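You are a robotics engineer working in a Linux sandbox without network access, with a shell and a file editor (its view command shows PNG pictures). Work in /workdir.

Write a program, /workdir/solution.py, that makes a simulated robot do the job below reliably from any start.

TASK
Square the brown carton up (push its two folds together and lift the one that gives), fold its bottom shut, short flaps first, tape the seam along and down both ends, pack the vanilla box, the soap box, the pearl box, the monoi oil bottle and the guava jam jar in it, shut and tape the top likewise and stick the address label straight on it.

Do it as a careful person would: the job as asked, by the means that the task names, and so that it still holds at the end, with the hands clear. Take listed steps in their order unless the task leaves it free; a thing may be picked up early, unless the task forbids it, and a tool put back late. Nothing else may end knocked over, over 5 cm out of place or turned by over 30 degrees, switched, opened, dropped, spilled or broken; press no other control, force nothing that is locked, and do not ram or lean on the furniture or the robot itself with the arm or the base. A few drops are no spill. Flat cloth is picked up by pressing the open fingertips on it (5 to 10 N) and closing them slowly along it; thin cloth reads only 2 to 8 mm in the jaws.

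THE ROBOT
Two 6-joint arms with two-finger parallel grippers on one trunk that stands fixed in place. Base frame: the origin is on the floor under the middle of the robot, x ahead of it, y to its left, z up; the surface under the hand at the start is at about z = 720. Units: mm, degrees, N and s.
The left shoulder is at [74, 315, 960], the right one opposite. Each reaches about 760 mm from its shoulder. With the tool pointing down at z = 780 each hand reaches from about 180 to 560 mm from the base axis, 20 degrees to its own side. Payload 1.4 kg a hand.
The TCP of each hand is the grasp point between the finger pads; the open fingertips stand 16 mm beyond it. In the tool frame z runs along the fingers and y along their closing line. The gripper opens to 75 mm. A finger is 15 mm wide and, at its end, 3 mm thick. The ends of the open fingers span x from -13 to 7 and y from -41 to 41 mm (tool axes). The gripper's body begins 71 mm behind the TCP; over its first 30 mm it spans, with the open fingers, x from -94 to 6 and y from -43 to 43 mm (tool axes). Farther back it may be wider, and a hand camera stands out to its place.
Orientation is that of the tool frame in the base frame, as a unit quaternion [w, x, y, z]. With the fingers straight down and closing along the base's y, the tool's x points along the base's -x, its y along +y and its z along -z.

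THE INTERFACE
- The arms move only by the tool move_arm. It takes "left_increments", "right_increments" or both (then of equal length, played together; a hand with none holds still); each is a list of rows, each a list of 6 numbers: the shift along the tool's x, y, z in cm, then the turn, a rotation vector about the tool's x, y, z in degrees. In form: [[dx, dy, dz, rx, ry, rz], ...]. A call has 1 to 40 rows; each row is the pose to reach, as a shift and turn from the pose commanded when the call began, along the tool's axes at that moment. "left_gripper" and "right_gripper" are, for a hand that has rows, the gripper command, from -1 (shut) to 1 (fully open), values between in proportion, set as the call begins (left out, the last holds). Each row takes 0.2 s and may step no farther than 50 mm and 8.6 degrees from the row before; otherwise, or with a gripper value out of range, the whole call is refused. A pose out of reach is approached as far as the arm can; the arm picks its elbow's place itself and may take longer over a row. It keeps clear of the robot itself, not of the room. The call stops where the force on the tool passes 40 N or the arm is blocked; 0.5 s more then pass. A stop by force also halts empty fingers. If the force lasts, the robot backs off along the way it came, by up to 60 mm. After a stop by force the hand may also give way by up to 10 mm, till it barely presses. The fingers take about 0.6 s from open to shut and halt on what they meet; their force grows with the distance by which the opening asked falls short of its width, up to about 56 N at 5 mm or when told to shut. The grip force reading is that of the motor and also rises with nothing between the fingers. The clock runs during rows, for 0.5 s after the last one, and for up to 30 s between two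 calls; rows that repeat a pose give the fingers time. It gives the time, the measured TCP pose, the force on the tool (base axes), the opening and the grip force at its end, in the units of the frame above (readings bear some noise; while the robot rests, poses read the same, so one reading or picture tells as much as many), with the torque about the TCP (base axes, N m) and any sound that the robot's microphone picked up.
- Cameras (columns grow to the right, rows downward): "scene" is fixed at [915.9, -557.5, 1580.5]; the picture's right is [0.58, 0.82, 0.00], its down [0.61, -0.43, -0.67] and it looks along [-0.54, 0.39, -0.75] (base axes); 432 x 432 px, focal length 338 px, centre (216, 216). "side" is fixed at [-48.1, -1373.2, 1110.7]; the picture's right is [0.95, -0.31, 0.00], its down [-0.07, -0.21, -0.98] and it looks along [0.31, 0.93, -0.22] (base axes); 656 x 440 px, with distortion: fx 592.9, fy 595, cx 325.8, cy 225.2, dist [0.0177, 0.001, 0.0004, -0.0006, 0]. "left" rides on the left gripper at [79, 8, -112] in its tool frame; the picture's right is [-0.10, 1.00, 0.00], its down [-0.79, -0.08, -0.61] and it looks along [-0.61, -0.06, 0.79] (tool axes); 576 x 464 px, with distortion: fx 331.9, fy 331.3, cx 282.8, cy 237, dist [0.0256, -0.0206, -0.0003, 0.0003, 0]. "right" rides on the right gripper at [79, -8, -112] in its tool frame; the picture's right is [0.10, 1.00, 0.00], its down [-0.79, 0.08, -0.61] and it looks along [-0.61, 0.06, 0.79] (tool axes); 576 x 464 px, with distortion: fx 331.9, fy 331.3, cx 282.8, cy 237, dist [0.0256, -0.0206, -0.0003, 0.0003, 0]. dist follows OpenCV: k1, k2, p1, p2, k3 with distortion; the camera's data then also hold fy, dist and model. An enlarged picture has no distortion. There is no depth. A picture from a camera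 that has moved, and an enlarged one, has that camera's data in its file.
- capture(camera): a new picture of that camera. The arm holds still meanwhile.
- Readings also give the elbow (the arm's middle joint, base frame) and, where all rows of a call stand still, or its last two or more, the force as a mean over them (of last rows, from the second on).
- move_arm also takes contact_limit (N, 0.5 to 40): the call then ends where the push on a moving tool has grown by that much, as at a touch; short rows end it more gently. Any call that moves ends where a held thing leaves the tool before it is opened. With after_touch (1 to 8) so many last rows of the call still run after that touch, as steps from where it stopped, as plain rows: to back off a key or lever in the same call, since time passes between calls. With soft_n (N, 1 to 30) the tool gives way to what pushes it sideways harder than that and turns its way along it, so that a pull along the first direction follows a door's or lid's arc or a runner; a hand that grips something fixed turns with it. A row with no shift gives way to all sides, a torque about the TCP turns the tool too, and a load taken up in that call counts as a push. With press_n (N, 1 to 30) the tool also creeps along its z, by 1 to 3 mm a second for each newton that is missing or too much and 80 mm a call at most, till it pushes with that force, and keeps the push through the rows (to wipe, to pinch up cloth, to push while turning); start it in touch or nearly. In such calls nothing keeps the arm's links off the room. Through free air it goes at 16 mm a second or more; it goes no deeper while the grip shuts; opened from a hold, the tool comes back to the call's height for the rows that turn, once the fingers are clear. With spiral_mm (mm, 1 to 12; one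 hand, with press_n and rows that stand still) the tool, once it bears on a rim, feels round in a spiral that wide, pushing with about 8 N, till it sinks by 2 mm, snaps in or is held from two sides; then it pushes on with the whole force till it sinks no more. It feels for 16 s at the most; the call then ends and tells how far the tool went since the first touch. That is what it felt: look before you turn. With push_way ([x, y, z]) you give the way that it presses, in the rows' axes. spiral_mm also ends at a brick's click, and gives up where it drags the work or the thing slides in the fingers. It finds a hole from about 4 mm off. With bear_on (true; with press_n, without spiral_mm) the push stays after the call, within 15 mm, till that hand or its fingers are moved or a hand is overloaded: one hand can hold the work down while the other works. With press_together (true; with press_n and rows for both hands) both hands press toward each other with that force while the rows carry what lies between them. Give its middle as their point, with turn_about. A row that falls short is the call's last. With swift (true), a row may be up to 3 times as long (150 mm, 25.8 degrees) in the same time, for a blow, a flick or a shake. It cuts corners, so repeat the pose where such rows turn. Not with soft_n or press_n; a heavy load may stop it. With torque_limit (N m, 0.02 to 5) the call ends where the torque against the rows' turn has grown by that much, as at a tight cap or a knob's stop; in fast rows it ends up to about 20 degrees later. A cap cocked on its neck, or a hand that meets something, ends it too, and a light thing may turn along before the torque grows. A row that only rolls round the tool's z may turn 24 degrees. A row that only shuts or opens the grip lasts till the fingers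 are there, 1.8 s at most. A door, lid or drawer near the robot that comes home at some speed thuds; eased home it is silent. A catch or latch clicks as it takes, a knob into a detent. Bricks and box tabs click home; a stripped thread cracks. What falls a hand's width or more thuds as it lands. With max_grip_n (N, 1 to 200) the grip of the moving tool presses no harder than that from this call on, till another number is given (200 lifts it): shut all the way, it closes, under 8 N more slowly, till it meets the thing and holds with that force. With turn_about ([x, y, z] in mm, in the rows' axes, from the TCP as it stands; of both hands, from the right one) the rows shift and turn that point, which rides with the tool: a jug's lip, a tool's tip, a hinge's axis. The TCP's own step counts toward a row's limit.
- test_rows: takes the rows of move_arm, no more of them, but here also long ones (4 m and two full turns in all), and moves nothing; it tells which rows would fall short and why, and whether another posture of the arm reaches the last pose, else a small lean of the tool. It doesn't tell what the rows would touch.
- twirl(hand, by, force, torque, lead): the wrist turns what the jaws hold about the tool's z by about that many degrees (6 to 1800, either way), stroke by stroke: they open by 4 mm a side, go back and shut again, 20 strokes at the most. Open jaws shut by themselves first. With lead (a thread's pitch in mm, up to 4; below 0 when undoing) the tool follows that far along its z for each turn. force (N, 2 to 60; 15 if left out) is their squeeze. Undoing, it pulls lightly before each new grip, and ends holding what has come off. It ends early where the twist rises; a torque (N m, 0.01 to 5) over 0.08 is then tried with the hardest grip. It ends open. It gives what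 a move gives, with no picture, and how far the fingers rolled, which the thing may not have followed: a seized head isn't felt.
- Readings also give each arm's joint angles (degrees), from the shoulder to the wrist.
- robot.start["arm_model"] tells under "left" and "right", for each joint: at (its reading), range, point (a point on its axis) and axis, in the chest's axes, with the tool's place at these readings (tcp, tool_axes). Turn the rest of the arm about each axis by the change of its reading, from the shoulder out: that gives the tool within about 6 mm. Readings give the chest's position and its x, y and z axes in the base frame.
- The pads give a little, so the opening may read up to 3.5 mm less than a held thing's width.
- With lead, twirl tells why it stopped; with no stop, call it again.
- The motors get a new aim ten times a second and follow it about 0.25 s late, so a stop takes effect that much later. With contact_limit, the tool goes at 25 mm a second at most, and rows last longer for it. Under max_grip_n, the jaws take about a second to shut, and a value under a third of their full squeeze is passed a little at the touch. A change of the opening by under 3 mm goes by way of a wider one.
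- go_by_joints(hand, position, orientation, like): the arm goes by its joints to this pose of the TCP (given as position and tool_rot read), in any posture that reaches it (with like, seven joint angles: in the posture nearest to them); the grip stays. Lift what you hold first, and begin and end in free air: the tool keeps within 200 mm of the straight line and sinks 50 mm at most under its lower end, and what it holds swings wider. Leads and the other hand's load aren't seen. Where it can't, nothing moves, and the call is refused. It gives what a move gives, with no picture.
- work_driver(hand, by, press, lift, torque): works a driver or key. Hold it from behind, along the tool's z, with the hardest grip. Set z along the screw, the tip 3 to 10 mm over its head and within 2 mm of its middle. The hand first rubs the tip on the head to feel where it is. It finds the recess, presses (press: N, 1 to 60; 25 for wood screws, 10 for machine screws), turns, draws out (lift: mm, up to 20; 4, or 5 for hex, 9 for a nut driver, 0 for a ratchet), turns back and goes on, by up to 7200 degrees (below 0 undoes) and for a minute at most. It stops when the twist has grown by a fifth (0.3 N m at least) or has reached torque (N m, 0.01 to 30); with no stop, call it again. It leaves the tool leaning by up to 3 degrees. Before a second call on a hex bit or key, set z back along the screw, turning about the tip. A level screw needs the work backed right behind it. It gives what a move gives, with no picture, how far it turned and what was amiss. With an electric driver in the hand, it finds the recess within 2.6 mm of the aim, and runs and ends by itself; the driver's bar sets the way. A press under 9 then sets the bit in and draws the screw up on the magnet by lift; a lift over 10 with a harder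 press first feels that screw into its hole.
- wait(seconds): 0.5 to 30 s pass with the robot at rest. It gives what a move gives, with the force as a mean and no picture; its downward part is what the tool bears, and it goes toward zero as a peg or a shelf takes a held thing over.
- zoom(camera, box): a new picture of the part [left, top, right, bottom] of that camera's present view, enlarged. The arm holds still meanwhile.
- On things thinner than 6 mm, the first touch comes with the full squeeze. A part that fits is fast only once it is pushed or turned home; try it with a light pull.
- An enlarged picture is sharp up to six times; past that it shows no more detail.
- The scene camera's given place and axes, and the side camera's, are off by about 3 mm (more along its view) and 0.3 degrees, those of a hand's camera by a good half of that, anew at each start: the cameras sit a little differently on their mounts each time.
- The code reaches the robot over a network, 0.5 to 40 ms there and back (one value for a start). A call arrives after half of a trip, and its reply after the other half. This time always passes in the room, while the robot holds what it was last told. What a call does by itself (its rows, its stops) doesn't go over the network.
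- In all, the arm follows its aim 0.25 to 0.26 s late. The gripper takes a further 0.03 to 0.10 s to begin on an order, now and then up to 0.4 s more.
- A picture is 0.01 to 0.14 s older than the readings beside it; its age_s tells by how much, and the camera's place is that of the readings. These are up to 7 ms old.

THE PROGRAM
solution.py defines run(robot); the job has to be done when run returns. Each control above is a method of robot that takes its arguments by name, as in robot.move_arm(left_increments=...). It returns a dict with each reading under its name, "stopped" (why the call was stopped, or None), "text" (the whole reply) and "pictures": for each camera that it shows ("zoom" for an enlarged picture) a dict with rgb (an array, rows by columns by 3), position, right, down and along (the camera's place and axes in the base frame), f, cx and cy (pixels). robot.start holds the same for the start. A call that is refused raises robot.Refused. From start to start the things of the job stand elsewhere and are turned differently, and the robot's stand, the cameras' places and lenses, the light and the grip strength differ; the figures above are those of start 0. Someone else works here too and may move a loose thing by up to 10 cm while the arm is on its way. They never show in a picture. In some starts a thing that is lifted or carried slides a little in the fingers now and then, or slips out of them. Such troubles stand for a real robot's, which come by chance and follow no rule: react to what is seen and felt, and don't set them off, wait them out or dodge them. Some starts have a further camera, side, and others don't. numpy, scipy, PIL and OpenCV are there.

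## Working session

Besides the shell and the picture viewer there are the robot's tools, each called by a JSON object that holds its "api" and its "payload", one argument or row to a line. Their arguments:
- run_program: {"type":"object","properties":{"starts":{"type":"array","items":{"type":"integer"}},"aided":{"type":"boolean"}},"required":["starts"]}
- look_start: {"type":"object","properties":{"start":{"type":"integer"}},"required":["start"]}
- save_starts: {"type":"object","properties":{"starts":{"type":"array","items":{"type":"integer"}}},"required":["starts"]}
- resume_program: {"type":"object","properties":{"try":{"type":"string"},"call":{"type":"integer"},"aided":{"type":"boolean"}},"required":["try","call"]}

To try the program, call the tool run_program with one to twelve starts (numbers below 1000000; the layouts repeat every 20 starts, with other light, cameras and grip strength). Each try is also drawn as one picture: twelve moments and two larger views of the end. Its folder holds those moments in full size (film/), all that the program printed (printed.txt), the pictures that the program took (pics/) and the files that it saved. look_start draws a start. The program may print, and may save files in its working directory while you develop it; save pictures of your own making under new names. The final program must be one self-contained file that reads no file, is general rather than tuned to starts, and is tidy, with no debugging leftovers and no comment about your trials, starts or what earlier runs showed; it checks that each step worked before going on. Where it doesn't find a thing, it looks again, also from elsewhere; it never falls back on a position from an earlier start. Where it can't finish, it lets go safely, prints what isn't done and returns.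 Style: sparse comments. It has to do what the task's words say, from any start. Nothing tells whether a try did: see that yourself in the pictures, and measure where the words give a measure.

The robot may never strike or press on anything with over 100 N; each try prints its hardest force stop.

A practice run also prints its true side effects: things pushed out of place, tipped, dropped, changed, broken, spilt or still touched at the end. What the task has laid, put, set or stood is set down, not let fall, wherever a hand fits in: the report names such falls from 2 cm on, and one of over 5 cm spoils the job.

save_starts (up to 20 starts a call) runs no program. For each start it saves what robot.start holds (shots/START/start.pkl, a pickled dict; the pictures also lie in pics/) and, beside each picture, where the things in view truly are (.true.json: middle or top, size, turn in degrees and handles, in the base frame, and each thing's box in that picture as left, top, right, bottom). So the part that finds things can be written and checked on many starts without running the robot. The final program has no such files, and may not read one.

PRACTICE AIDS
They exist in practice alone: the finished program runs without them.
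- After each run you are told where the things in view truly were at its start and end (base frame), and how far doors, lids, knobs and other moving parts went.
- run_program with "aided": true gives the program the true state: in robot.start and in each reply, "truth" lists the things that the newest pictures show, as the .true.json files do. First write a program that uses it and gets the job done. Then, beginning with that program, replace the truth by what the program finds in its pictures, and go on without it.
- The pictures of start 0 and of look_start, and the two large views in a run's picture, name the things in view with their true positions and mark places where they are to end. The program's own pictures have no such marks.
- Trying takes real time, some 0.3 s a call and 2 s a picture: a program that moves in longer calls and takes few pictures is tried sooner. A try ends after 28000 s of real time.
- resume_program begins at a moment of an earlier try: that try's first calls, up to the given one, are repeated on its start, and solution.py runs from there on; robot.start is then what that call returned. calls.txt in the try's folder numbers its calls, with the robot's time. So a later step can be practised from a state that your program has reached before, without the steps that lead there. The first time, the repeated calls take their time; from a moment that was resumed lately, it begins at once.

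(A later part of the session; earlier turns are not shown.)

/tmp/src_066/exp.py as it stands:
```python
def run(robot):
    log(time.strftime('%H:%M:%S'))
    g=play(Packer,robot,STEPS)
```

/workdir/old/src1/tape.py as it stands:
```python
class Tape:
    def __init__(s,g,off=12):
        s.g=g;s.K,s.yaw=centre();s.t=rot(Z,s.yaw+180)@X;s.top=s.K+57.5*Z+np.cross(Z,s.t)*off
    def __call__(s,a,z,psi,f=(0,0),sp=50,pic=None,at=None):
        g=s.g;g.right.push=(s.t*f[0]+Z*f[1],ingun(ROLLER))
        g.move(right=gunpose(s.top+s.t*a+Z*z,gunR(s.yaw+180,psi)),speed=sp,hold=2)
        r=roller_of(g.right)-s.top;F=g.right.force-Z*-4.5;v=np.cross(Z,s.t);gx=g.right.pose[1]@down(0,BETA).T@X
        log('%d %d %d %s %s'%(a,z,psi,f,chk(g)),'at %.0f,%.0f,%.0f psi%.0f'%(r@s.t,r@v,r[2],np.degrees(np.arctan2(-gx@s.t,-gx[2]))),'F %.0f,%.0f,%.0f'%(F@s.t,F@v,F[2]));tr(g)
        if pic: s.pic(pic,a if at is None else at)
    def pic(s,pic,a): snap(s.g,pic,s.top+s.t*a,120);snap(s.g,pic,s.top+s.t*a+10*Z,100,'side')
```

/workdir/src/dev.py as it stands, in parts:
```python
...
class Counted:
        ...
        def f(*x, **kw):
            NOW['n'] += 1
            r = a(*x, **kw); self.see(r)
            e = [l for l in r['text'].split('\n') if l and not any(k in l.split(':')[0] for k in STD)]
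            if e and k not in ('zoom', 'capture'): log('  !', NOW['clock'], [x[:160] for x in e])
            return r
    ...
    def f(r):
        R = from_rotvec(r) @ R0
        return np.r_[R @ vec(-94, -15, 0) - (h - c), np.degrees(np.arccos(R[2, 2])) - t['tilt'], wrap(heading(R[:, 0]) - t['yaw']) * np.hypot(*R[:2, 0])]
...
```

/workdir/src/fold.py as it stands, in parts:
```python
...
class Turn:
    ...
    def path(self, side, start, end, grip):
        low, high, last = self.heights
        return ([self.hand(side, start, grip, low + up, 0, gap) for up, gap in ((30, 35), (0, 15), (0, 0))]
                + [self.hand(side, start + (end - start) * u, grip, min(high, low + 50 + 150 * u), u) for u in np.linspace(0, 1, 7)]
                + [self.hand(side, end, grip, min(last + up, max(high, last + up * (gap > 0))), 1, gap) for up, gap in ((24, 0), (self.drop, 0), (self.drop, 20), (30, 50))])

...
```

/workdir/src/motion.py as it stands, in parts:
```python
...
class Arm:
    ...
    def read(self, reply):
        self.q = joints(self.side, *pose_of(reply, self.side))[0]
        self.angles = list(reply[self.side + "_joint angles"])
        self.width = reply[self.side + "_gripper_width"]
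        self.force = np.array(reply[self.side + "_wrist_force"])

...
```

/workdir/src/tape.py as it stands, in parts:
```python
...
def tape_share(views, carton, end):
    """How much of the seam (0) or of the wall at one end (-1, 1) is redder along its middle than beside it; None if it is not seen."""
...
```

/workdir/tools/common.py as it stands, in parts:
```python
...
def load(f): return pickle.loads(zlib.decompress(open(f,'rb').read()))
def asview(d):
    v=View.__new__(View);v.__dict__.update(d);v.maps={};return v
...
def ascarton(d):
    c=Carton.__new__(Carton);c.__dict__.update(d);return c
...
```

```bash
cd /workdir && wc -l src/*.py && cat b.sh && cat src/tape.py
```

```text
    68 src/body.py
     1 src/cal_dev.py
   158 src/carton.py
   182 src/core.py
   114 src/dev.py
     3 src/exp.py
   115 src/eyes.py
   398 src/fold.py
    27 src/job.py
   352 src/motion.py
   310 src/pack.py
   212 src/see.py
   309 src/tape.py
   165 src/things.py
   220 src/work.py
  2634 total
#!/bin/bash
cd /workdir; cat src/{core,body,motion,see,carton,eyes}.py $(for f in things work fold tape pack job; do ls src/$f.py 2>/dev/null; done) src/dev.py ${@:-src/exp.py} > solution.py; python3 -m py_compile solution.py


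# Shutting the long flaps and taping the seam

ROLLER = vec(141.5, -50.5, 29)
GUN_GRASP = vec(-47, -17, 24)
NOSE_DOWN = np.array([[0, 1, 0], [0, 0, -1], [-1, 0, 0]], float)
WALL = HALF_A + CARD / 2 + 12
# The roller's way: along the seam, above the top, and the gun's lean. Leaning more at the far end, the gun's side
# plate would meet the edge; leaning less at the near end, its blade cuts the tape.
OVER_END = (145, 72, 24)
FAR_WALL = ((152, 24, 20), (147, -42, 13), (WALL, -42, 13), (WALL, -26, 14), (WALL, -11, 17))
FAR_EDGE = ((142, 4, 22), (134, 20, 26), (116, 20, 28))
NEAR_EDGE = ((-122, 20, 37), (-143, 15, 43), (-144, -11, 48), (-WALL, -11, 48))
NEAR_WALL = ((-WALL, -48, 52),)
CUT = ((-WALL, -48, 44), (-138, -48, 36), (-141, -48, 28))
AWAY = ((-165, -40, 30), (-165, 40, 30))
SEAM_START, HALFWAY, PAST_PIN, SEAM_END = (109, 12, 28), (77, 12, 22), (-62, 12, 32), (-112, 12, 34)
HOLDING = 13
# For the sake of reach, the gun may be skewed and banked a little at the near and the far end
TWISTS = ((0, 0), (5, 0), (0, -7), (5, -7), (9, -7)), ((0, 0), (-5, 0), (-5, 7))


def gun_grasp(place, slant):
    origin, R = standing(place)
    return origin + R @ GUN_GRASP, R @ down(0, slant)


def gun_hold(slant):
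    return relative(gun_grasp(0 * X, slant), standing(0 * X))


def roller_pose(carton, hold, twists, a, height, lean):
    (near_skew, near_bank), (far_skew, far_bank) = twists
    skew, bank = np.interp(a, (-120, 120), (near_skew, far_skew)), np.interp(a, (-135, -115, 115, 135), (near_bank, 0, 0, far_bank))
    return carrying(hold, carton.top(a, 0, height), rz(carton.yaw + skew) @ rx(bank) @ ry(-lean) @ NOSE_DOWN, ROLLER)


def straddle_pose(carton, turn, pitch, height):
    """The open fingers, one on each long flap."""
    return tip(carton.top(-40, 0, height), down(carton.yaw + turn, pitch), vec(6, 0, 16))


def pin_pose(carton, turn, pitch, height):
    return tip(carton.top(50, 48, height), down(carton.yaw + turn, pitch), CORNER)


def tape_share(views, carton, end):
    """How much of the seam (0) or of the wall at one end (-1, 1) is redder along its middle than beside it; None if it is not seen."""
    spots = [(end * (WALL - 12), -depth) for depth in range(12, 36, 4)] if end else [(a, 0) for a in range(-108, 109, 9)]
    points = np.array([[carton.top(a, b, height) for b in (-9, 9, -42, 42)] for a, height in spots])
    normal, redder = (end * rz(carton.yaw) @ X if end else Z), []
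    for view in views:
        if unit(view.p - points[0, 0]) @ normal > 0.2:
            colours = view.at(cv2.GaussianBlur(np.float32(view.rgb), (0, 0), 1.5) + 5, points)
            red = np.log(colours[..., 0] / colours[..., 1])
            redder.append(np.where(view.at(view.clear, points).all(1), red[:, :2].max(1) - red[:, 2:].mean(1), -np.inf))
    redder = np.max(redder + [np.full(len(spots), -np.inf)], 0)
    seen = np.isfinite(redder)
    return (redder[seen] > 0.035).mean() if seen.mean() > 0.4 else None


class Taper(Folder):
    def plan_roller(self, carton, hold):
        """The gun's twists at both ends, and the room that they leave."""
        def score(rows, twist):
            path = [roller_pose(carton, hold, (twist, twist), *at) for at in rows]
            return self.room({"right": path}, 22, alone=True, held=balls)

        balls = KINDS["tape gun"].balls(hold)
        ends = (SEAM_END,) + NEAR_EDGE[1:3] + NEAR_WALL + CUT[-1:] + AWAY, (OVER_END,) + FAR_WALL[:2] + FAR_EDGE[:1]
        plans = [self.choose(lambda twist: score(rows, twist), twists, enough=22, cost=lambda twist: 0.6 * abs(twist[0]) + abs(twist[1]))
                 for rows, twists in zip(ends, TWISTS)]
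        twists = [plan[0][0] for plan in plans]
        return twists, min(room for _, room in plans) - 0.3 * np.abs(twists).sum()

    def plan_slant(self, carton):
        def score(slant):
            yield self.plan_roller(carton, gun_hold(slant))[1]
            yield self.gun_room(carton, slant) + 10

        return self.choose(score, (34, 28, 22, 40), enough=22)

    def plan_beside(self, carton, pose, width, rows, *ranges):
        """How the left hand is best held on the carton while the gun goes through these rows."""
        def score(*option):
            yield self.room({"left": [pose(carton, *option, 90)]}, width, alone=True) + 10
            yield 2 * self.room_to_push("left", pose(carton, *option, 0), (-HOLDING * Z, TIP))
            yield self.room({"left": [pose(carton, *option, height) for height in (0, 25) for _ in rows], "right": guns * 2},
                            {"left": width, "right": 22}, held=KINDS["tape gun"].balls(hold))

        hold = gun_hold(34)
        twists = self.plan_roller(carton, hold)[0]
        guns = [roller_pose(carton, hold, twists, *at) for at in rows]
        return self.choose(score, *ranges, enough=22)

    def plan_straddle(self, carton):
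        return self.plan_beside(carton, straddle_pose, 60, (HALFWAY,), (0, -10, -20, 15, -30), (50, 55, 45))

    def plan_pin(self, carton):
        return self.plan_beside(carton, pin_pose, 0, (PAST_PIN,) + CUT[-1:] + AWAY, (-90, -70, -50), (38, 46, 28))

    def gun_room(self, carton, slant):
        pose = gun_grasp(self.places["tape gun"], slant)
        path = [pose, hover(pose), shifted(pose, 100 * Z)]
        return self.room({"right": path}, 50, ("carton", "table", "tape gun"), True, [carton.bulk()])

    def tape_room(self, carton):
        carton = carton.moved(flaps=carton.flaps * [[0], [1]] + [[90], [0]])
        yield self.plan_slant(carton)[1]
        yield self.plan_flaps(carton, False)[1] + 8
        yield self.plan_straddle(carton)[1]
        yield self.plan_pin(carton)[1] + 16

    def fold_long(self, side, option, start, weight=0.0):
        """Folds a long flap. The other hand pushes against that, and the carton goes where it yields; or it presses down."""
        carton, other = self.carton, self.arm[OTHER[side]]
        angles = [start] + [angle for angle in (10, 20, 31, 43, 56, 72, 90) if angle > min(start + 5, 80)]
        for before, angle in zip(angles, angles[1:]):
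            normal = carton.on_flap(flap_of(carton, side, False), (before + angle) / 2, 0)[1]
            if not weight and before < 50:
                self.carton = slid(carton, b=other.miss @ rz(carton.yaw)[:, 1])
            self.arm[side].push = -6.5 * normal, TIP
            other.push = (3 if weight else 6.5) * normal * vec(1, 1, 0) - weight * Z, TIP
            moved = self.move(**{side: flap_pose(self.carton, side, False, option, angle), other.side: other.aim}, speed=80, hold=1)
            lag = (self.arm[side].miss - other.miss * (not weight)) @ normal
            if not moved or (angle < 60 and not -33 < lag < 22):
                return False
        return True

    def crease_long(self, first):
        """Folds the long flaps one after the other and holds them; let go, they spring back only halfway."""
        def angle(side):
            return self.carton.flaps[0, flap_of(self.carton, side, False)]

        second = OTHER[first]
        options = self.come_to_flaps(False, {first: LONG_REACH, second: 35 if angle(second) < 20 else 10})
        folded = self.fold_long(first, options[first], angle(first))
        if folded:
            self.relax(second)
            self.arm[first].push = -12 * Z, TIP
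            self.move(**{first: self.arm[first].aim, second: [flap_pose(self.carton, second, False, options[second], angle(second), *at)
                                                              for at in ((35, 14), (LONG_REACH, 14), (LONG_REACH, 0))]}, speed=80)
            folded = self.fold_long(second, options[second], angle(second), 14)
        if folded:
            self.wait(20)
        self.relax()
        if not folded:
            self.move(**{side: shifted(arm.aim, 35 * Z) for side, arm in self.arm.items()}, speed=80)
        way = ((75, 66, 4), (55, 70, 8), (35, 74, 20), (20, 74, 60)) if folded else ((20, 105, 30), (10, 95, 60))
        self.move(**{side: [flap_pose(self.carton, side, False, options[side], *at) for at in way] for side in SIGN}, speed=80)
        self.carton.flaps[0, ::2] = 53 if folded else 15
        self.note_carton(self.carton)
        if not folded:
            self.see_carton("left", "right", loose=(1.5, 25, 4))

    def see_gun(self):
        """Looks how the gun lies in the hand; gives how well that fits."""
        gun = self.right
        gun.held = NOTHING
        view = self.shoot("left")
        gun.hold, quality = find_gun(view, gun.pose, gun.hold)
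        gun.held = KINDS["tape gun"].balls(gun.hold)
        return quality

    def take_gun(self):
        slant = self.plan_slant(self.carton)[0][0]
        taken = self.pick("right", "tape gun", lambda place: gun_grasp(place, slant), 50, 22, 200)
        if not (taken or self.gun_fell):
            self.gun_rest = self.places["tape gun"]
        return taken

    def find_fallen_gun(self):
        self.gun_fell = True
        self.home("left")
        self.find_dropped("right", "tape gun")

    def return_gun(self):
        for _ in range(8):
            try:
                if self.right.load or self.take_gun():
                    return self.put("right", "tape gun", self.gun_rest, 50)
            except Slipped:
                self.find_fallen_gun()
        raise Trouble("the tape gun is not put back")

    def fetch_gun(self):
        """Brings the gun to the far end of the seam, before the camera of the left hand; gives its twists."""
        def plan():
            twists, room = self.plan_roller(self.carton, self.right.hold)
            watching = shifted(straddle_pose(self.carton, -15, 52, 95), 15 * self.carton.outward(2))
            return {"left": watching, "right": roller_pose(self.carton, self.right.hold, twists, *OVER_END)}, room

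        for _ in range(8):
            try:
                if not self.take_gun():
                    continue
                room = self.approach(plan, {"left": 75, "right": None}, loose=(1.5, 14, 4))
                if self.see_gun() > 0.2 and self.plan_roller(self.carton, self.right.hold)[1] > min(room, 6) - 8:
                    return self.plan_roller(self.carton, self.right.hold)[0]
                self.put("right", "tape gun", self.gun_rest, 50)
            except Slipped:
                self.find_fallen_gun()
        raise Trouble("the tape gun does not stay in the hand")

    def shut_long(self, straddle):
        """Presses both long flaps down with the left hand and tells whether they are shut."""
        sprung = self.carton.flaps[0, ::2].min() < 70
        self.go("left", straddle_pose(self.carton, *straddle, 55), speed=80)
        self.settle("left")
        for height, width, weight in ((38, 75, 0), (25, 75, 5), (12, 64, 9), (0, 50, HOLDING)):
            self.left.push = -weight * Z * (sprung or height == 0), TIP
            self.go("left", straddle_pose(self.carton, *straddle, height), width, speed=35, hold=1)
        self.carton.flaps[0] = 90
        return abs(self.left.miss[2] + 2) < 9

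    def tape(self):
        """Runs the tape up the far wall, along the seam and down the near wall, while the left hand keeps the carton still."""
        def roller():
            p, R = gun.pose
            return (p + R @ point - self.carton.top(0, 0, -rise)) @ rz(self.carton.yaw)

        def roll(rows, onward=0, weight=0, against=0):
            gun.push = rz(self.carton.yaw) @ vec(onward, 0, -weight), point
            if self.left.push:
                self.left.push = rz(self.carton.yaw) @ vec(against, 0, -HOLDING), TIP
            self.move(self.left.aim if self.left.push else None,
                      [shifted(roller_pose(self.carton, gun.hold, twists, *row), -rise * Z) for row in rows], speed=50, turn=20, hold=1)

        gun, twists, rise = self.right, self.fetch_gun(), 0
        point, straddle = gun.hold[0] + gun.hold[1] @ ROLLER, self.plan_straddle(self.carton)[0]
        roll(FAR_WALL[:1])
        self.settle("right")
        if not (self.carton.shutting and self.shut_long(straddle)):
            return
        roll(FAR_WALL[1:3])
        roll(FAR_WALL[2:3], -5, against=3)
        sag = np.clip(FAR_WALL[2][1] - roller()[2], -5, 12)
        roll([(a, height + sag, lean) for a, height, lean in FAR_WALL[3:]], -5, against=3)
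        self.carton = slid(self.carton, np.clip(roller()[0] + 1.5 - WALL, -15, 15))
        for inward in (0, 12, 24):
            roll(FAR_EDGE, -0.5)
            a = FAR_EDGE[-1][0] + np.clip(SEAM_START[0] - roller()[0], -20, 5) - inward
            roll([(a, 18, SEAM_START[2]), (a, *SEAM_START[1:])], -0.5)
            roll([(a, *SEAM_START[1:])], -1, 8)
            if roller()[2] > 1:
                break
        roll([HALFWAY], -1.5, 9, 1)
        self.relax("left")
        self.go("left", [straddle_pose(self.carton, *straddle, 20), shifted(straddle_pose(self.carton, *straddle, 50), rz(self.carton.yaw) @ vec(-30, 130, 0))])
        self.home("left")
        roll([PAST_PIN], -1, 8)
        pin = self.plan_pin(self.carton)[0]
        self.travel("left", pin_pose(self.carton, *pin, 45), 0)
        self.go("left", pin_pose(self.carton, *pin, 0), speed=50)
        self.left.push, a = (-HOLDING * Z, TIP), SEAM_END[0] + 14
        for part in (1, 0.8, 0):
            roll([(a, *SEAM_END[1:])], 0, 7)
            a += part * np.clip(SEAM_END[0] - roller()[0], -20, 5)
        # Resting on the top, the roller shows how much higher it truly is than reckoned
        rise = np.clip(SEAM_END[1] - 1 - roller()[2], -3, 12)
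        for outward in (0, 10, 20):
            roll([(a - outward, height, lean) for a, height, lean in NEAR_EDGE[:-1]])
            if roller()[2] < -4:
                break
        roll(NEAR_EDGE[-1:])
        roll(NEAR_EDGE[-1:], 5, 0.5, -4)
        roll(NEAR_WALL, 5, 1, -4)
        roll(CUT, 5.5, 1, -4)
        roll(AWAY)

    def to_taping(self):
        self.bring(self.tape_room, self.edge_range(430, 90), (-140, -110, -170, -80, -200, -50, -230), (5, 0, 10, -5, 15, -10, 20),
                   lift=15 * (self.carton.stance == "legs"), enough=20)

    def taped(self):
        """Whether tape shows along the seam and down both ends."""
        self.home()
        if not self.carton.shutting:
            return False
        shut, sprung = (self.carton.moved(flaps=np.array([[angle, 90, angle, 90], self.carton.flaps[1]])) for angle in (90, 53))
        self.note_carton(shut)
        self.see_carton(loose=(1.5, 1, 4), others=[sprung])
        carton = self.carton
        if carton.flaps[0, ::2].mean() < 75:
            return False
        views = [self.look("right", carton.top(-70, 0, -20), 330, 0, 22), self.zoom(carton.top(0, 0, -20), 190)]
        shares = [tape_share(views, carton, end) for end in (-1, 0, 1)]
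        return all(share is None or share > 0.7 for share in shares)

    def seal(self):
        for first in ("left", "right") * 3:
            if not self.carton.shutting:
                self.crease_long(first)
            if not self.carton.shutting:
                continue
            fell = False
            try:
                self.tape()
            except Slipped:
                fell = True
            self.relax()
            self.go("left", shifted(self.left.pose, 60 * Z))
            if fell:
                self.find_fallen_gun()
            self.return_gun()
            if self.taped():
                return
        raise Trouble("the seam is not taped from end to end")
```

```bash
cd /workdir && cat tools/common.py && cat tools/s.sh && cat src/dev.py && cat src/exp.py
```

```text
import pickle,json,glob,sys,os,zlib,time
for _f in 'core body motion see carton eyes things work fold tape pack job'.split():
    if os.path.exists(f'/workdir/src/{_f}.py'): exec(compile(open(f'/workdir/src/{_f}.py').read(),_f+'.py','exec'))
STEPS=[s for _,ss in STAGES for s in ss]
np.set_printoptions(precision=1,suppress=True,linewidth=200)
def start(s): return pickle.load(open(f'/workdir/shots/{s}/start.pkl','rb'))
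def truth(s):
    T={}
    for c in ['scene','left','right','side']:
        f=f'/workdir/shots/{s}/pics/000_{c}.true.json'
        if os.path.exists(f):
            for t in json.load(open(f))['things']: T.setdefault(t['name'],t)
    return T
def flat(T):
    if 'brown carton' in T: t=T['brown carton'];return vec(*t['centre'][:2],t['yaw']+90)
    t=T['brown carton back wall'];a=t['axis'];yaw=np.degrees(np.arctan2(-a[1],-a[0]))
    return vec(*(vec(*t['centre'])+rz(yaw)@vec(0,170,-10))[:2],yaw)
def load(f): return pickle.loads(zlib.decompress(open(f,'rb').read()))
def asview(d):
    v=View.__new__(View);v.__dict__.update(d);v.maps={};return v
def montage(ims,cols,w,f='/workdir/view/a.png'):
    ims=[cv2.resize(i,(w,int(i.shape[0]*w/i.shape[1])),interpolation=cv2.INTER_AREA if w<i.shape[1] else cv2.INTER_CUBIC) for i in ims];rows=[]
    for i in range(0,len(ims),cols):
        r=ims[i:i+cols];h=max(a.shape[0] for a in r)
        rows.append(np.hstack([np.pad(a,((0,h-a.shape[0]),(0,0),(0,0))) for a in r]+[np.zeros((h,w,3),np.uint8)]*(cols-len(r))))
    cv2.imwrite(f,np.vstack(rows))
def draw(v,blocks=None,text='',only=None):
    im=v.rgb[:,:,::-1].copy();im[v.clear==0]=im[v.clear==0]*.6+[70,0,70]
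    if blocks is not None:
        e=Edges(v,blocks,only).match(5)
        for u,o,h in zip(e.uv,e.outer,e.hits(2.5)): cv2.circle(im,(int(u[0]*8),int(u[1]*8)),12,((0,255,0) if h else (0,0,255)) if o else ((255,255,0) if h else (255,0,255)),-1,cv2.LINE_AA,3)
    cv2.putText(im,text,(4,22),0,.7,(0,255,255),2);return im
GUNS={0:(424,-371,10),1:(374,-421,10),5:(435,-401,17)}
def trueplace(T,name):
    t=T.get({'label':'address label','tape gun':'blue tape gun'}.get(name,name))
    return None if t is None else vec(*t['centre'][:2],t['yaw']+90*(name=='label'))
def drawthing(im,v,name,place,col=(0,255,255)):
    for sh,pts in KINDS[name].parts: cv2.polylines(im,[cv2.convexHull(np.int32(8*v.project(stood(pts+TABLE*Z,place[None])[0])))],True,col,1,cv2.LINE_AA,3)
def views(run,ids):
    out=[]
    for i in ids:
        d=load(glob.glob('/workdir/runs/%s*/v%03d.pkz'%(run,i))[0]);v=asview(d[0]);v.T=d[1];v.guess=d[2];v.places=d[3];v.call=d[4];v.who=d[5];out.append(v)
    return out
def ascarton(d):
    c=Carton.__new__(Carton);c.__dict__.update(d);return c
def trueflaps(T,c):
    out=np.full(4,np.nan)
    for n,t in T.items():
        if n.endswith('flap') and t['pivot'][2]>c.centre[2]+20:
            d=vec(*t['pivot'])-c.centre;out[np.argmax([unit(d*[1,1,0])@c.outward(k) for k in range(4)])]=t['now']
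    return out
def groups(run):
    V=views(run,sorted(int(f[-7:-4]) for f in glob.glob('/workdir/runs/%s*/v*.pkz'%run)));G=[]
    for v in V:
        if 'see_carton' not in v.who or 'look' in v.who: continue
        if v.name=='scene':G.append([v])
        elif G:G[-1].append(v)
    return G
#!/bin/bash
# s.sh RUN: one line per start with the checkpoint times, stops and odd sightings
cd /workdir; for d in runs/$1*; do echo "${d#runs/}: $(grep '== ck' $d/log.txt | awk '{printf "%s:%s/%s ",substr($2,3),$4,substr($5,2)}') $(tail -2 $d/log.txt | grep -i 'error\|trouble' | cut -c1-90)"; grep -n '  ! ' $d/log.txt | grep -v "heard: *\(rip\|snap\)" | cut -c1-${2:-170} | head -${3:-4}; grep -n 'SAW.*off \(inf\|[0-9][0-9][0-9]\|[1-9][0-9]\)\b' $d/log.txt | cut -c1-130 | head -${3:-4}; done


import time, pickle, sys, zlib, traceback
np.set_printoptions(precision=1, suppress=True, linewidth=220)
LOG = open('log.txt', 'w')
def log(*a): print(*a, file=LOG, flush=True)
STD = ('position','tool_rot','wrist_force','moment','gripper_width','finger_force','joint angles','elbow','chest','clock','allow a turn','mean force','stops so far')
TRUTH = {}
NOW = {'clock': 0, 'n': 0, 'truth': [], 'shot': 0, 'ang': {}}
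VIEWS = []
def I(v): return ','.join('%d' % round(x) for x in np.ravel(v))
class Counted:
    def __init__(self, robot): self.r = robot; self.see(robot.start)
    def see(self, r):
        NOW['clock'] = r.get('clock', NOW['clock'])
        if 'truth' in r: NOW['truth'] = r['truth']
        for t in r.get('truth', []): TRUTH[t['name']] = dict(t, n=NOW['n'])
    def __getattr__(self, k):
        a = getattr(self.r, k)
        if k in ('start', 'Refused'): return a
        def f(*x, **kw):
            NOW['n'] += 1
            r = a(*x, **kw); self.see(r)
            e = [l for l in r['text'].split('\n') if l and not any(k in l.split(':')[0] for k in STD)]
            if e and k not in ('zoom', 'capture'): log('  !', NOW['clock'], [x[:160] for x in e])
            return r
        return f
import types
sys.modules['sol'] = _M = types.ModuleType('sol')
for _c in [c for c in list(globals().values()) if isinstance(c, type) and c.__module__ == Arm.__module__]: _c.__module__ = 'sol'; setattr(_M, _c.__name__, _c)
def keep(name, obj):
    open(name + '.pkz', 'wb').write(zlib.compress(pickle.dumps(obj), 1))
def plain(v): return dict(v.__dict__, maps={})
def changes():
    out = []
    for t in sorted(NOW['truth'], key=lambda t: t['name']):
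        w = t['name'].split()
        if w[0] == 'brown' and len(w) > 2: n, v, tol = ''.join(x[0] for x in w[2:]), vec(t.get('now', 0)), 1.5
        elif 'centre' in t: n, v, tol = w[0][:4], vec(*t['centre'], t.get('yaw', 0), t.get('tilt', 0)), 2.5
        else: continue
        if n not in ('lw', 'bw') and (n not in NOW['ang'] or abs(NOW['ang'][n] - v).max() > tol): NOW['ang'][n] = v; out.append(n + '=' + I(v))
    return ' '.join(out)
def hook(cls, name, after):
    old = getattr(cls, name)
    def new(self, *a, **k):
        r = old(self, *a, **k); after(self, r, a, k); return r
    setattr(cls, name, new)
def caller():
    return '/'.join('/'.join(f.name for f in traceback.extract_stack()[:-1] if f.name not in ('new', 'go', 'caller', '<lambda>', 'run', 'play', '<listcomp>', '<module>', 'moved_', 'chose_', 'saw_', 'shot_') and f.name[0] != '_' and 'run' not in f.name and f.name != 'main').split('/')[-2:])
def moved_(g, r, a, k):
    k = dict(k, **dict(zip(SIGN, a)))
    lead = lambda m: np.linalg.norm(m.told[0] - forward(m.side, m.q)[0])
    log('m%d t%d' % (NOW['n'], NOW['clock']), caller(), *['%s e%s F%s' % (s[0], I(m.miss), I(m.force)) + ' w%d' % m.width * (len(m.held) > 0) + ' L%d' % lead(m) * int(lead(m) > 80) for s, m in g.arm.items() if k.get(s) is not None], roller_true(g), changes() if not roller_true(g) else re.sub(r'blue=\S* ?', '', changes()))
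def shot_(g, r, a, k):
    NOW['shot'] += 1; r.id = NOW['shot']; r.arms = {s: (m.pose, m.hold, m.width, m.aim) for s, m in g.arm.items()}
    keep('v%03d' % r.id, (plain(r), dict(TRUTH), g.carton and g.carton.__dict__, dict(g.places), NOW['n'], caller()))
def chose_(g, r, a, k):
    if not any(f.name in ('lookout', 'plan_roller', 'make_room', 'choose', 'plan_turn', 'short_room', 'slot_room', 'tape_room') for f in traceback.extract_stack()): log('  choose', caller(), [I(x) if not isinstance(x, (str, tuple)) else x for x in r[0]], '%.0f' % r[1])
SHARES = []
def saw_(g, r, a, k):
    c = g.carton; s = '/'.join('%d' % (100 * x) for x in SHARES); SHARES.clear(); log('  SAW v%d' % NOW['shot'], s, c.stance, c.place, 'w%.0f' % c.walls, I(c.flaps[0]), I(c.flaps[1]), 'off %.0f' % r, changes())
hook(Mover, 'grip', lambda g, r, a, k: a[1] == 0 and log('  grip %s %.1f' % (a[0], r)))
hook(Mover, 'move', moved_); hook(Looker, 'zoom', shot_); hook(Looker, 'shoot', shot_); hook(Mover, 'choose', chose_); hook(Bench, 'see_carton', saw_)
def _spy(name, fmt):
    old = globals()[name]
    def new(*a, **k):
        r = old(*a, **k); log('  ' + name, fmt(r, a)); return r
    globals()[name] = new
_fit = fit_carton
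def fit_carton(*a, **k):
    r = _fit(*a, **k); SHARES.append(r[1]); return r
_spy('find', lambda r, a: '%s %s %.2f v%s' % (a[1], r[0], r[1], [getattr(v, 'id', 0) for v in a[0]]))
STEPS = [s for _, ss in STAGES for s in ss]
def play(cls, robot, steps, resume=None):
    """steps: names of methods (or (name, args)); resume: (run, index) goes on after that many steps."""
    first = 0
    if resume:
        state, NOW_, T = pickle.loads(zlib.decompress(open('/workdir/runs/%s/ck%02d.pkz' % resume, 'rb').read()))
        NOW.update(NOW_); TRUTH.update(T); first = resume[1]
        g = cls.__new__(cls); g.__dict__.update(state); g.robot = Counted(robot); g.take(robot.start)
        for o, d in ((g, dict(gun_rest=g.places['tape gun'], gun_fell=False, homes={s: home_pose(s, 0) for s in SIGN})), (g.left, dict(gripped=0, unsure=False)), (g.right, dict(gripped=0, unsure=False))):
            for a, b in d.items(): o.__dict__.setdefault(a, b)
    else: g = cls(Counted(robot))
    try:
        for k, step in list(enumerate(steps))[first:]:
            name, *args = step if isinstance(step, tuple) else (step,)
            t = time.process_time(); log('== %d %s' % (k, name))
            name(g) if callable(name) else getattr(g, name)(*args)
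            keep('ck%02d' % (k + 1), ({a: b for a, b in g.__dict__.items() if a != 'robot'}, NOW, TRUTH))
            log('== ck%02d call %d t%d cpu %.0f %s' % (k + 1, NOW['n'], NOW['clock'], time.process_time() - t, time.strftime('%H:%M:%S')))
    except Exception:
        log(traceback.format_exc()[-900:]); print(traceback.format_exc()[-200:])
        try: g.give_up()
        except Exception: log(traceback.format_exc()[-900:])
    return g
def gun_true(t, R0):
    from scipy.optimize import least_squares
    c, h = vec(*t['centre']), vec(*t['handles'][0])
    def f(r):
        R = from_rotvec(r) @ R0
        return np.r_[R @ vec(-94, -15, 0) - (h - c), np.degrees(np.arccos(R[2, 2])) - t['tilt'], wrap(heading(R[:, 0]) - t['yaw']) * np.hypot(*R[:2, 0])]
    R = from_rotvec(least_squares(f, np.zeros(3)).x) @ R0
    return c - R @ vec(0, 0, 29), R
def roller_true(g):
    """true roller in the true carton's frame, its bank, and the roller as reckoned in the reckoned carton's frame"""
    if not (g.right.laden and 'blue tape gun' in TRUTH and 'brown carton' in TRUTH): return ''
    c, pose, hold, t = g.carton, g.right.pose, g.right.hold, TRUTH['brown carton']
    p, R = pose[0] + pose[1] @ hold[0], pose[1] @ hold[1]
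    if R[2, 0] > -0.5: return ''
    pt, Rt = gun_true(TRUTH['blue tape gun'], R)
    yaw = c.yaw + wrap(t['yaw'] - c.yaw, 180); b = rz(yaw) @ Y; s = np.sign((vec(*t['centre']) - c.centre) @ b)
    ct = c.moved(np.r_[(vec(*t['centre']) - s * (rz(yaw) @ vec(-85 * np.cos(np.radians(c.walls)), 87, 0)))[:2], yaw])
    return 'T[%s b%d] R[%s]' % (I((pt + Rt @ ROLLER - ct.top(0, 0, 0)) @ rz(yaw)), round(np.degrees(np.arcsin(Rt[2, 2]))), I((p + R @ ROLLER - c.top(0, 0, 0)) @ rz(c.yaw)))
hook(Taper, 'see_gun', lambda g, r, a, k: log('  GUN v%d q%.2f' % (NOW['shot'], r), roller_true(g)))
def run(robot):
    log(time.strftime('%H:%M:%S'))
    g=play(Packer,robot,STEPS)
```

```bash
cd /workdir && cat > tools/t50.py <<'EOF'
exec(open('/workdir/tools/common.py').read())
# all tape checks in runs
import re
pre=sys.argv[1:]
for p in pre:
  for d in sorted(glob.glob('/workdir/runs/%s*'%p)):
    run=os.path.basename(d)
    ids=sorted(int(f[-7:-4]) for f in glob.glob(d+'/v*.pkz'))
    V=[]
    for i in ids:
        dd=load(d+'/v%03d.pkz'%i)
        if 'taped' in dd[5] and 'see_carton' not in dd[5]:
            v=asview(dd[0]);v.T=dd[1];v.guess=dd[2];v.who=dd[5];V.append(v)
    for a,b in zip(V[::2],V[1::2]):
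        c=ascarton(b.guess)
        print(run,a.id,b.id,c.stance,[[None if s is None else round(float(s),2) for s in [tape_share(vs,c,e) for e in (-1,0,1)]] for vs in ([a,b],[a],[b])])
EOF
python3 tools/t50.py 078 077
```

```text
078_start80 51 52 legs [[1.0, 1.0, 0.0], [1.0, 1.0, None], [None, 0.8, 0.0]]
078_start81 54 55 legs [[1.0, 1.0, 1.0], [1.0, 1.0, None], [None, 1.0, 1.0]]
078_start81 102 103 upright [[1.0, 1.0, 1.0], [1.0, 1.0, None], [None, 1.0, 1.0]]
078_start82 51 52 legs [[1.0, 1.0, 0.33], [1.0, 1.0, None], [None, 1.0, 0.33]]
078_start82 58 59 legs [[1.0, 1.0, 1.0], [1.0, 1.0, None], [None, 1.0, 1.0]]
078_start82 111 112 upright [[1.0, 1.0, 1.0], [1.0, 1.0, None], [None, 1.0, 1.0]]
078_start83 58 59 legs [[1.0, 1.0, None], [1.0, 1.0, None], [None, 1.0, None]]
078_start83 118 119 upright [[1.0, 1.0, None], [1.0, 1.0, None], [None, 1.0, None]]
078_start84 51 52 legs [[1.0, 1.0, 1.0], [1.0, 1.0, None], [None, 1.0, 1.0]]
078_start84 116 117 upright [[1.0, 0.96, 1.0], [1.0, 1.0, None], [None, 0.96, 1.0]]
078_start85 54 55 legs [[1.0, 1.0, None], [1.0, 1.0, None], [None, None, None]]
078_start85 114 115 upright [[1.0, 1.0, None], [1.0, 1.0, None], [None, None, None]]
078_start86 55 56 legs [[1.0, 1.0, 1.0], [1.0, 1.0, None], [None, 1.0, 1.0]]
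078_start86 126 127 upright [[1.0, 1.0, 1.0], [1.0, 1.0, None], [None, 1.0, 1.0]]
078_start88 58 59 legs [[1.0, 1.0, None], [1.0, 1.0, None], [None, 1.0, None]]
078_start88 111 112 upright [[1.0, 1.0, None], [1.0, 1.0, None], [None, 1.0, None]]
078_start89 51 52 legs [[1.0, 0.48, 1.0], [1.0, 1.0, None], [None, 0.0, 1.0]]
078_start89 58 59 legs [[1.0, 0.48, 1.0], [1.0, 1.0, None], [None, 0.0, 1.0]]
078_start89 65 66 legs [[1.0, 0.44, 1.0], [1.0, 1.0, None], [None, 0.0, 1.0]]
078_start89 72 73 legs [[1.0, 0.44, 1.0], [1.0, 1.0, None], [None, 0.0, 1.0]]
078_start89 79 80 legs [[1.0, 0.44, 1.0], [1.0, 1.0, None], [None, 0.0, 1.0]]
078_start89 86 87 legs [[1.0, 0.44, 0.33], [1.0, 1.0, None], [None, 0.0, 0.33]]
078_start92 51 52 legs [[1.0, 1.0, None], [1.0, 1.0, None], [None, 1.0, None]]
078_start92 104 105 upright [[1.0, 1.0, None], [1.0, 1.0, None], [1.0, 1.0, None]]
078_start94 56 57 legs [[1.0, 1.0, None], [1.0, 1.0, None], [None, 1.0, None]]
078_start94 110 111 upright [[1.0, 1.0, None], [1.0, 1.0, None], [None, 1.0, None]]
078_start95 51 52 legs [[1.0, 0.8, 1.0], [1.0, 1.0, None], [None, 0.8, 1.0]]
078_start95 110 111 upright [[1.0, 1.0, 1.0], [1.0, 1.0, None], [None, 1.0, 1.0]]
077_start35 54 55 legs [[1.0, 1.0, None], [1.0, 1.0, None], [None, 1.0, None]]
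077_start61 58 59 legs [[1.0, 1.0, None], [1.0, 1.0, None], [None, 1.0, None]]
077_start62 51 52 legs [[1.0, 1.0, None], [1.0, 1.0, None], [None, 1.0, None]]
077_start62 107 108 upright [[1.0, 1.0, None], [1.0, 1.0, None], [None, 1.0, None]]
077_start63 55 56 legs [[1.0, 1.0, None], [1.0, 1.0, None], [None, 1.0, None]]
077_start63 126 127 upright [[1.0, 1.0, None], [1.0, 1.0, None], [1.0, 1.0, None]]
077_start67 61 62 legs [[1.0, 1.0, None], [1.0, 1.0, None], [None, 1.0, None]]
077_start67 121 122 upright [[1.0, 1.0, None], [1.0, 1.0, None], [None, 1.0, None]]
077_start70 54 55 legs [[1.0, 1.0, None], [1.0, 1.0, None], [None, 1.0, None]]
077_start70 110 111 upright [[1.0, 1.0, None], [1.0, 1.0, None], [None, 1.0, None]]
077_start71 54 55 legs [[1.0, 1.0, None], [1.0, None, None], [1.0, None, None]]
077_start71 114 115 upright [[1.0, 1.0, None], [1.0, 1.0, None], [1.0, None, None]]
077_start73 54 55 legs [[1.0, 1.0, None], [1.0, 1.0, None], [None, 1.0, None]]
077_start73 113 114 upright [[1.0, 1.0, None], [1.0, 1.0, None], [None, 1.0, None]]
```

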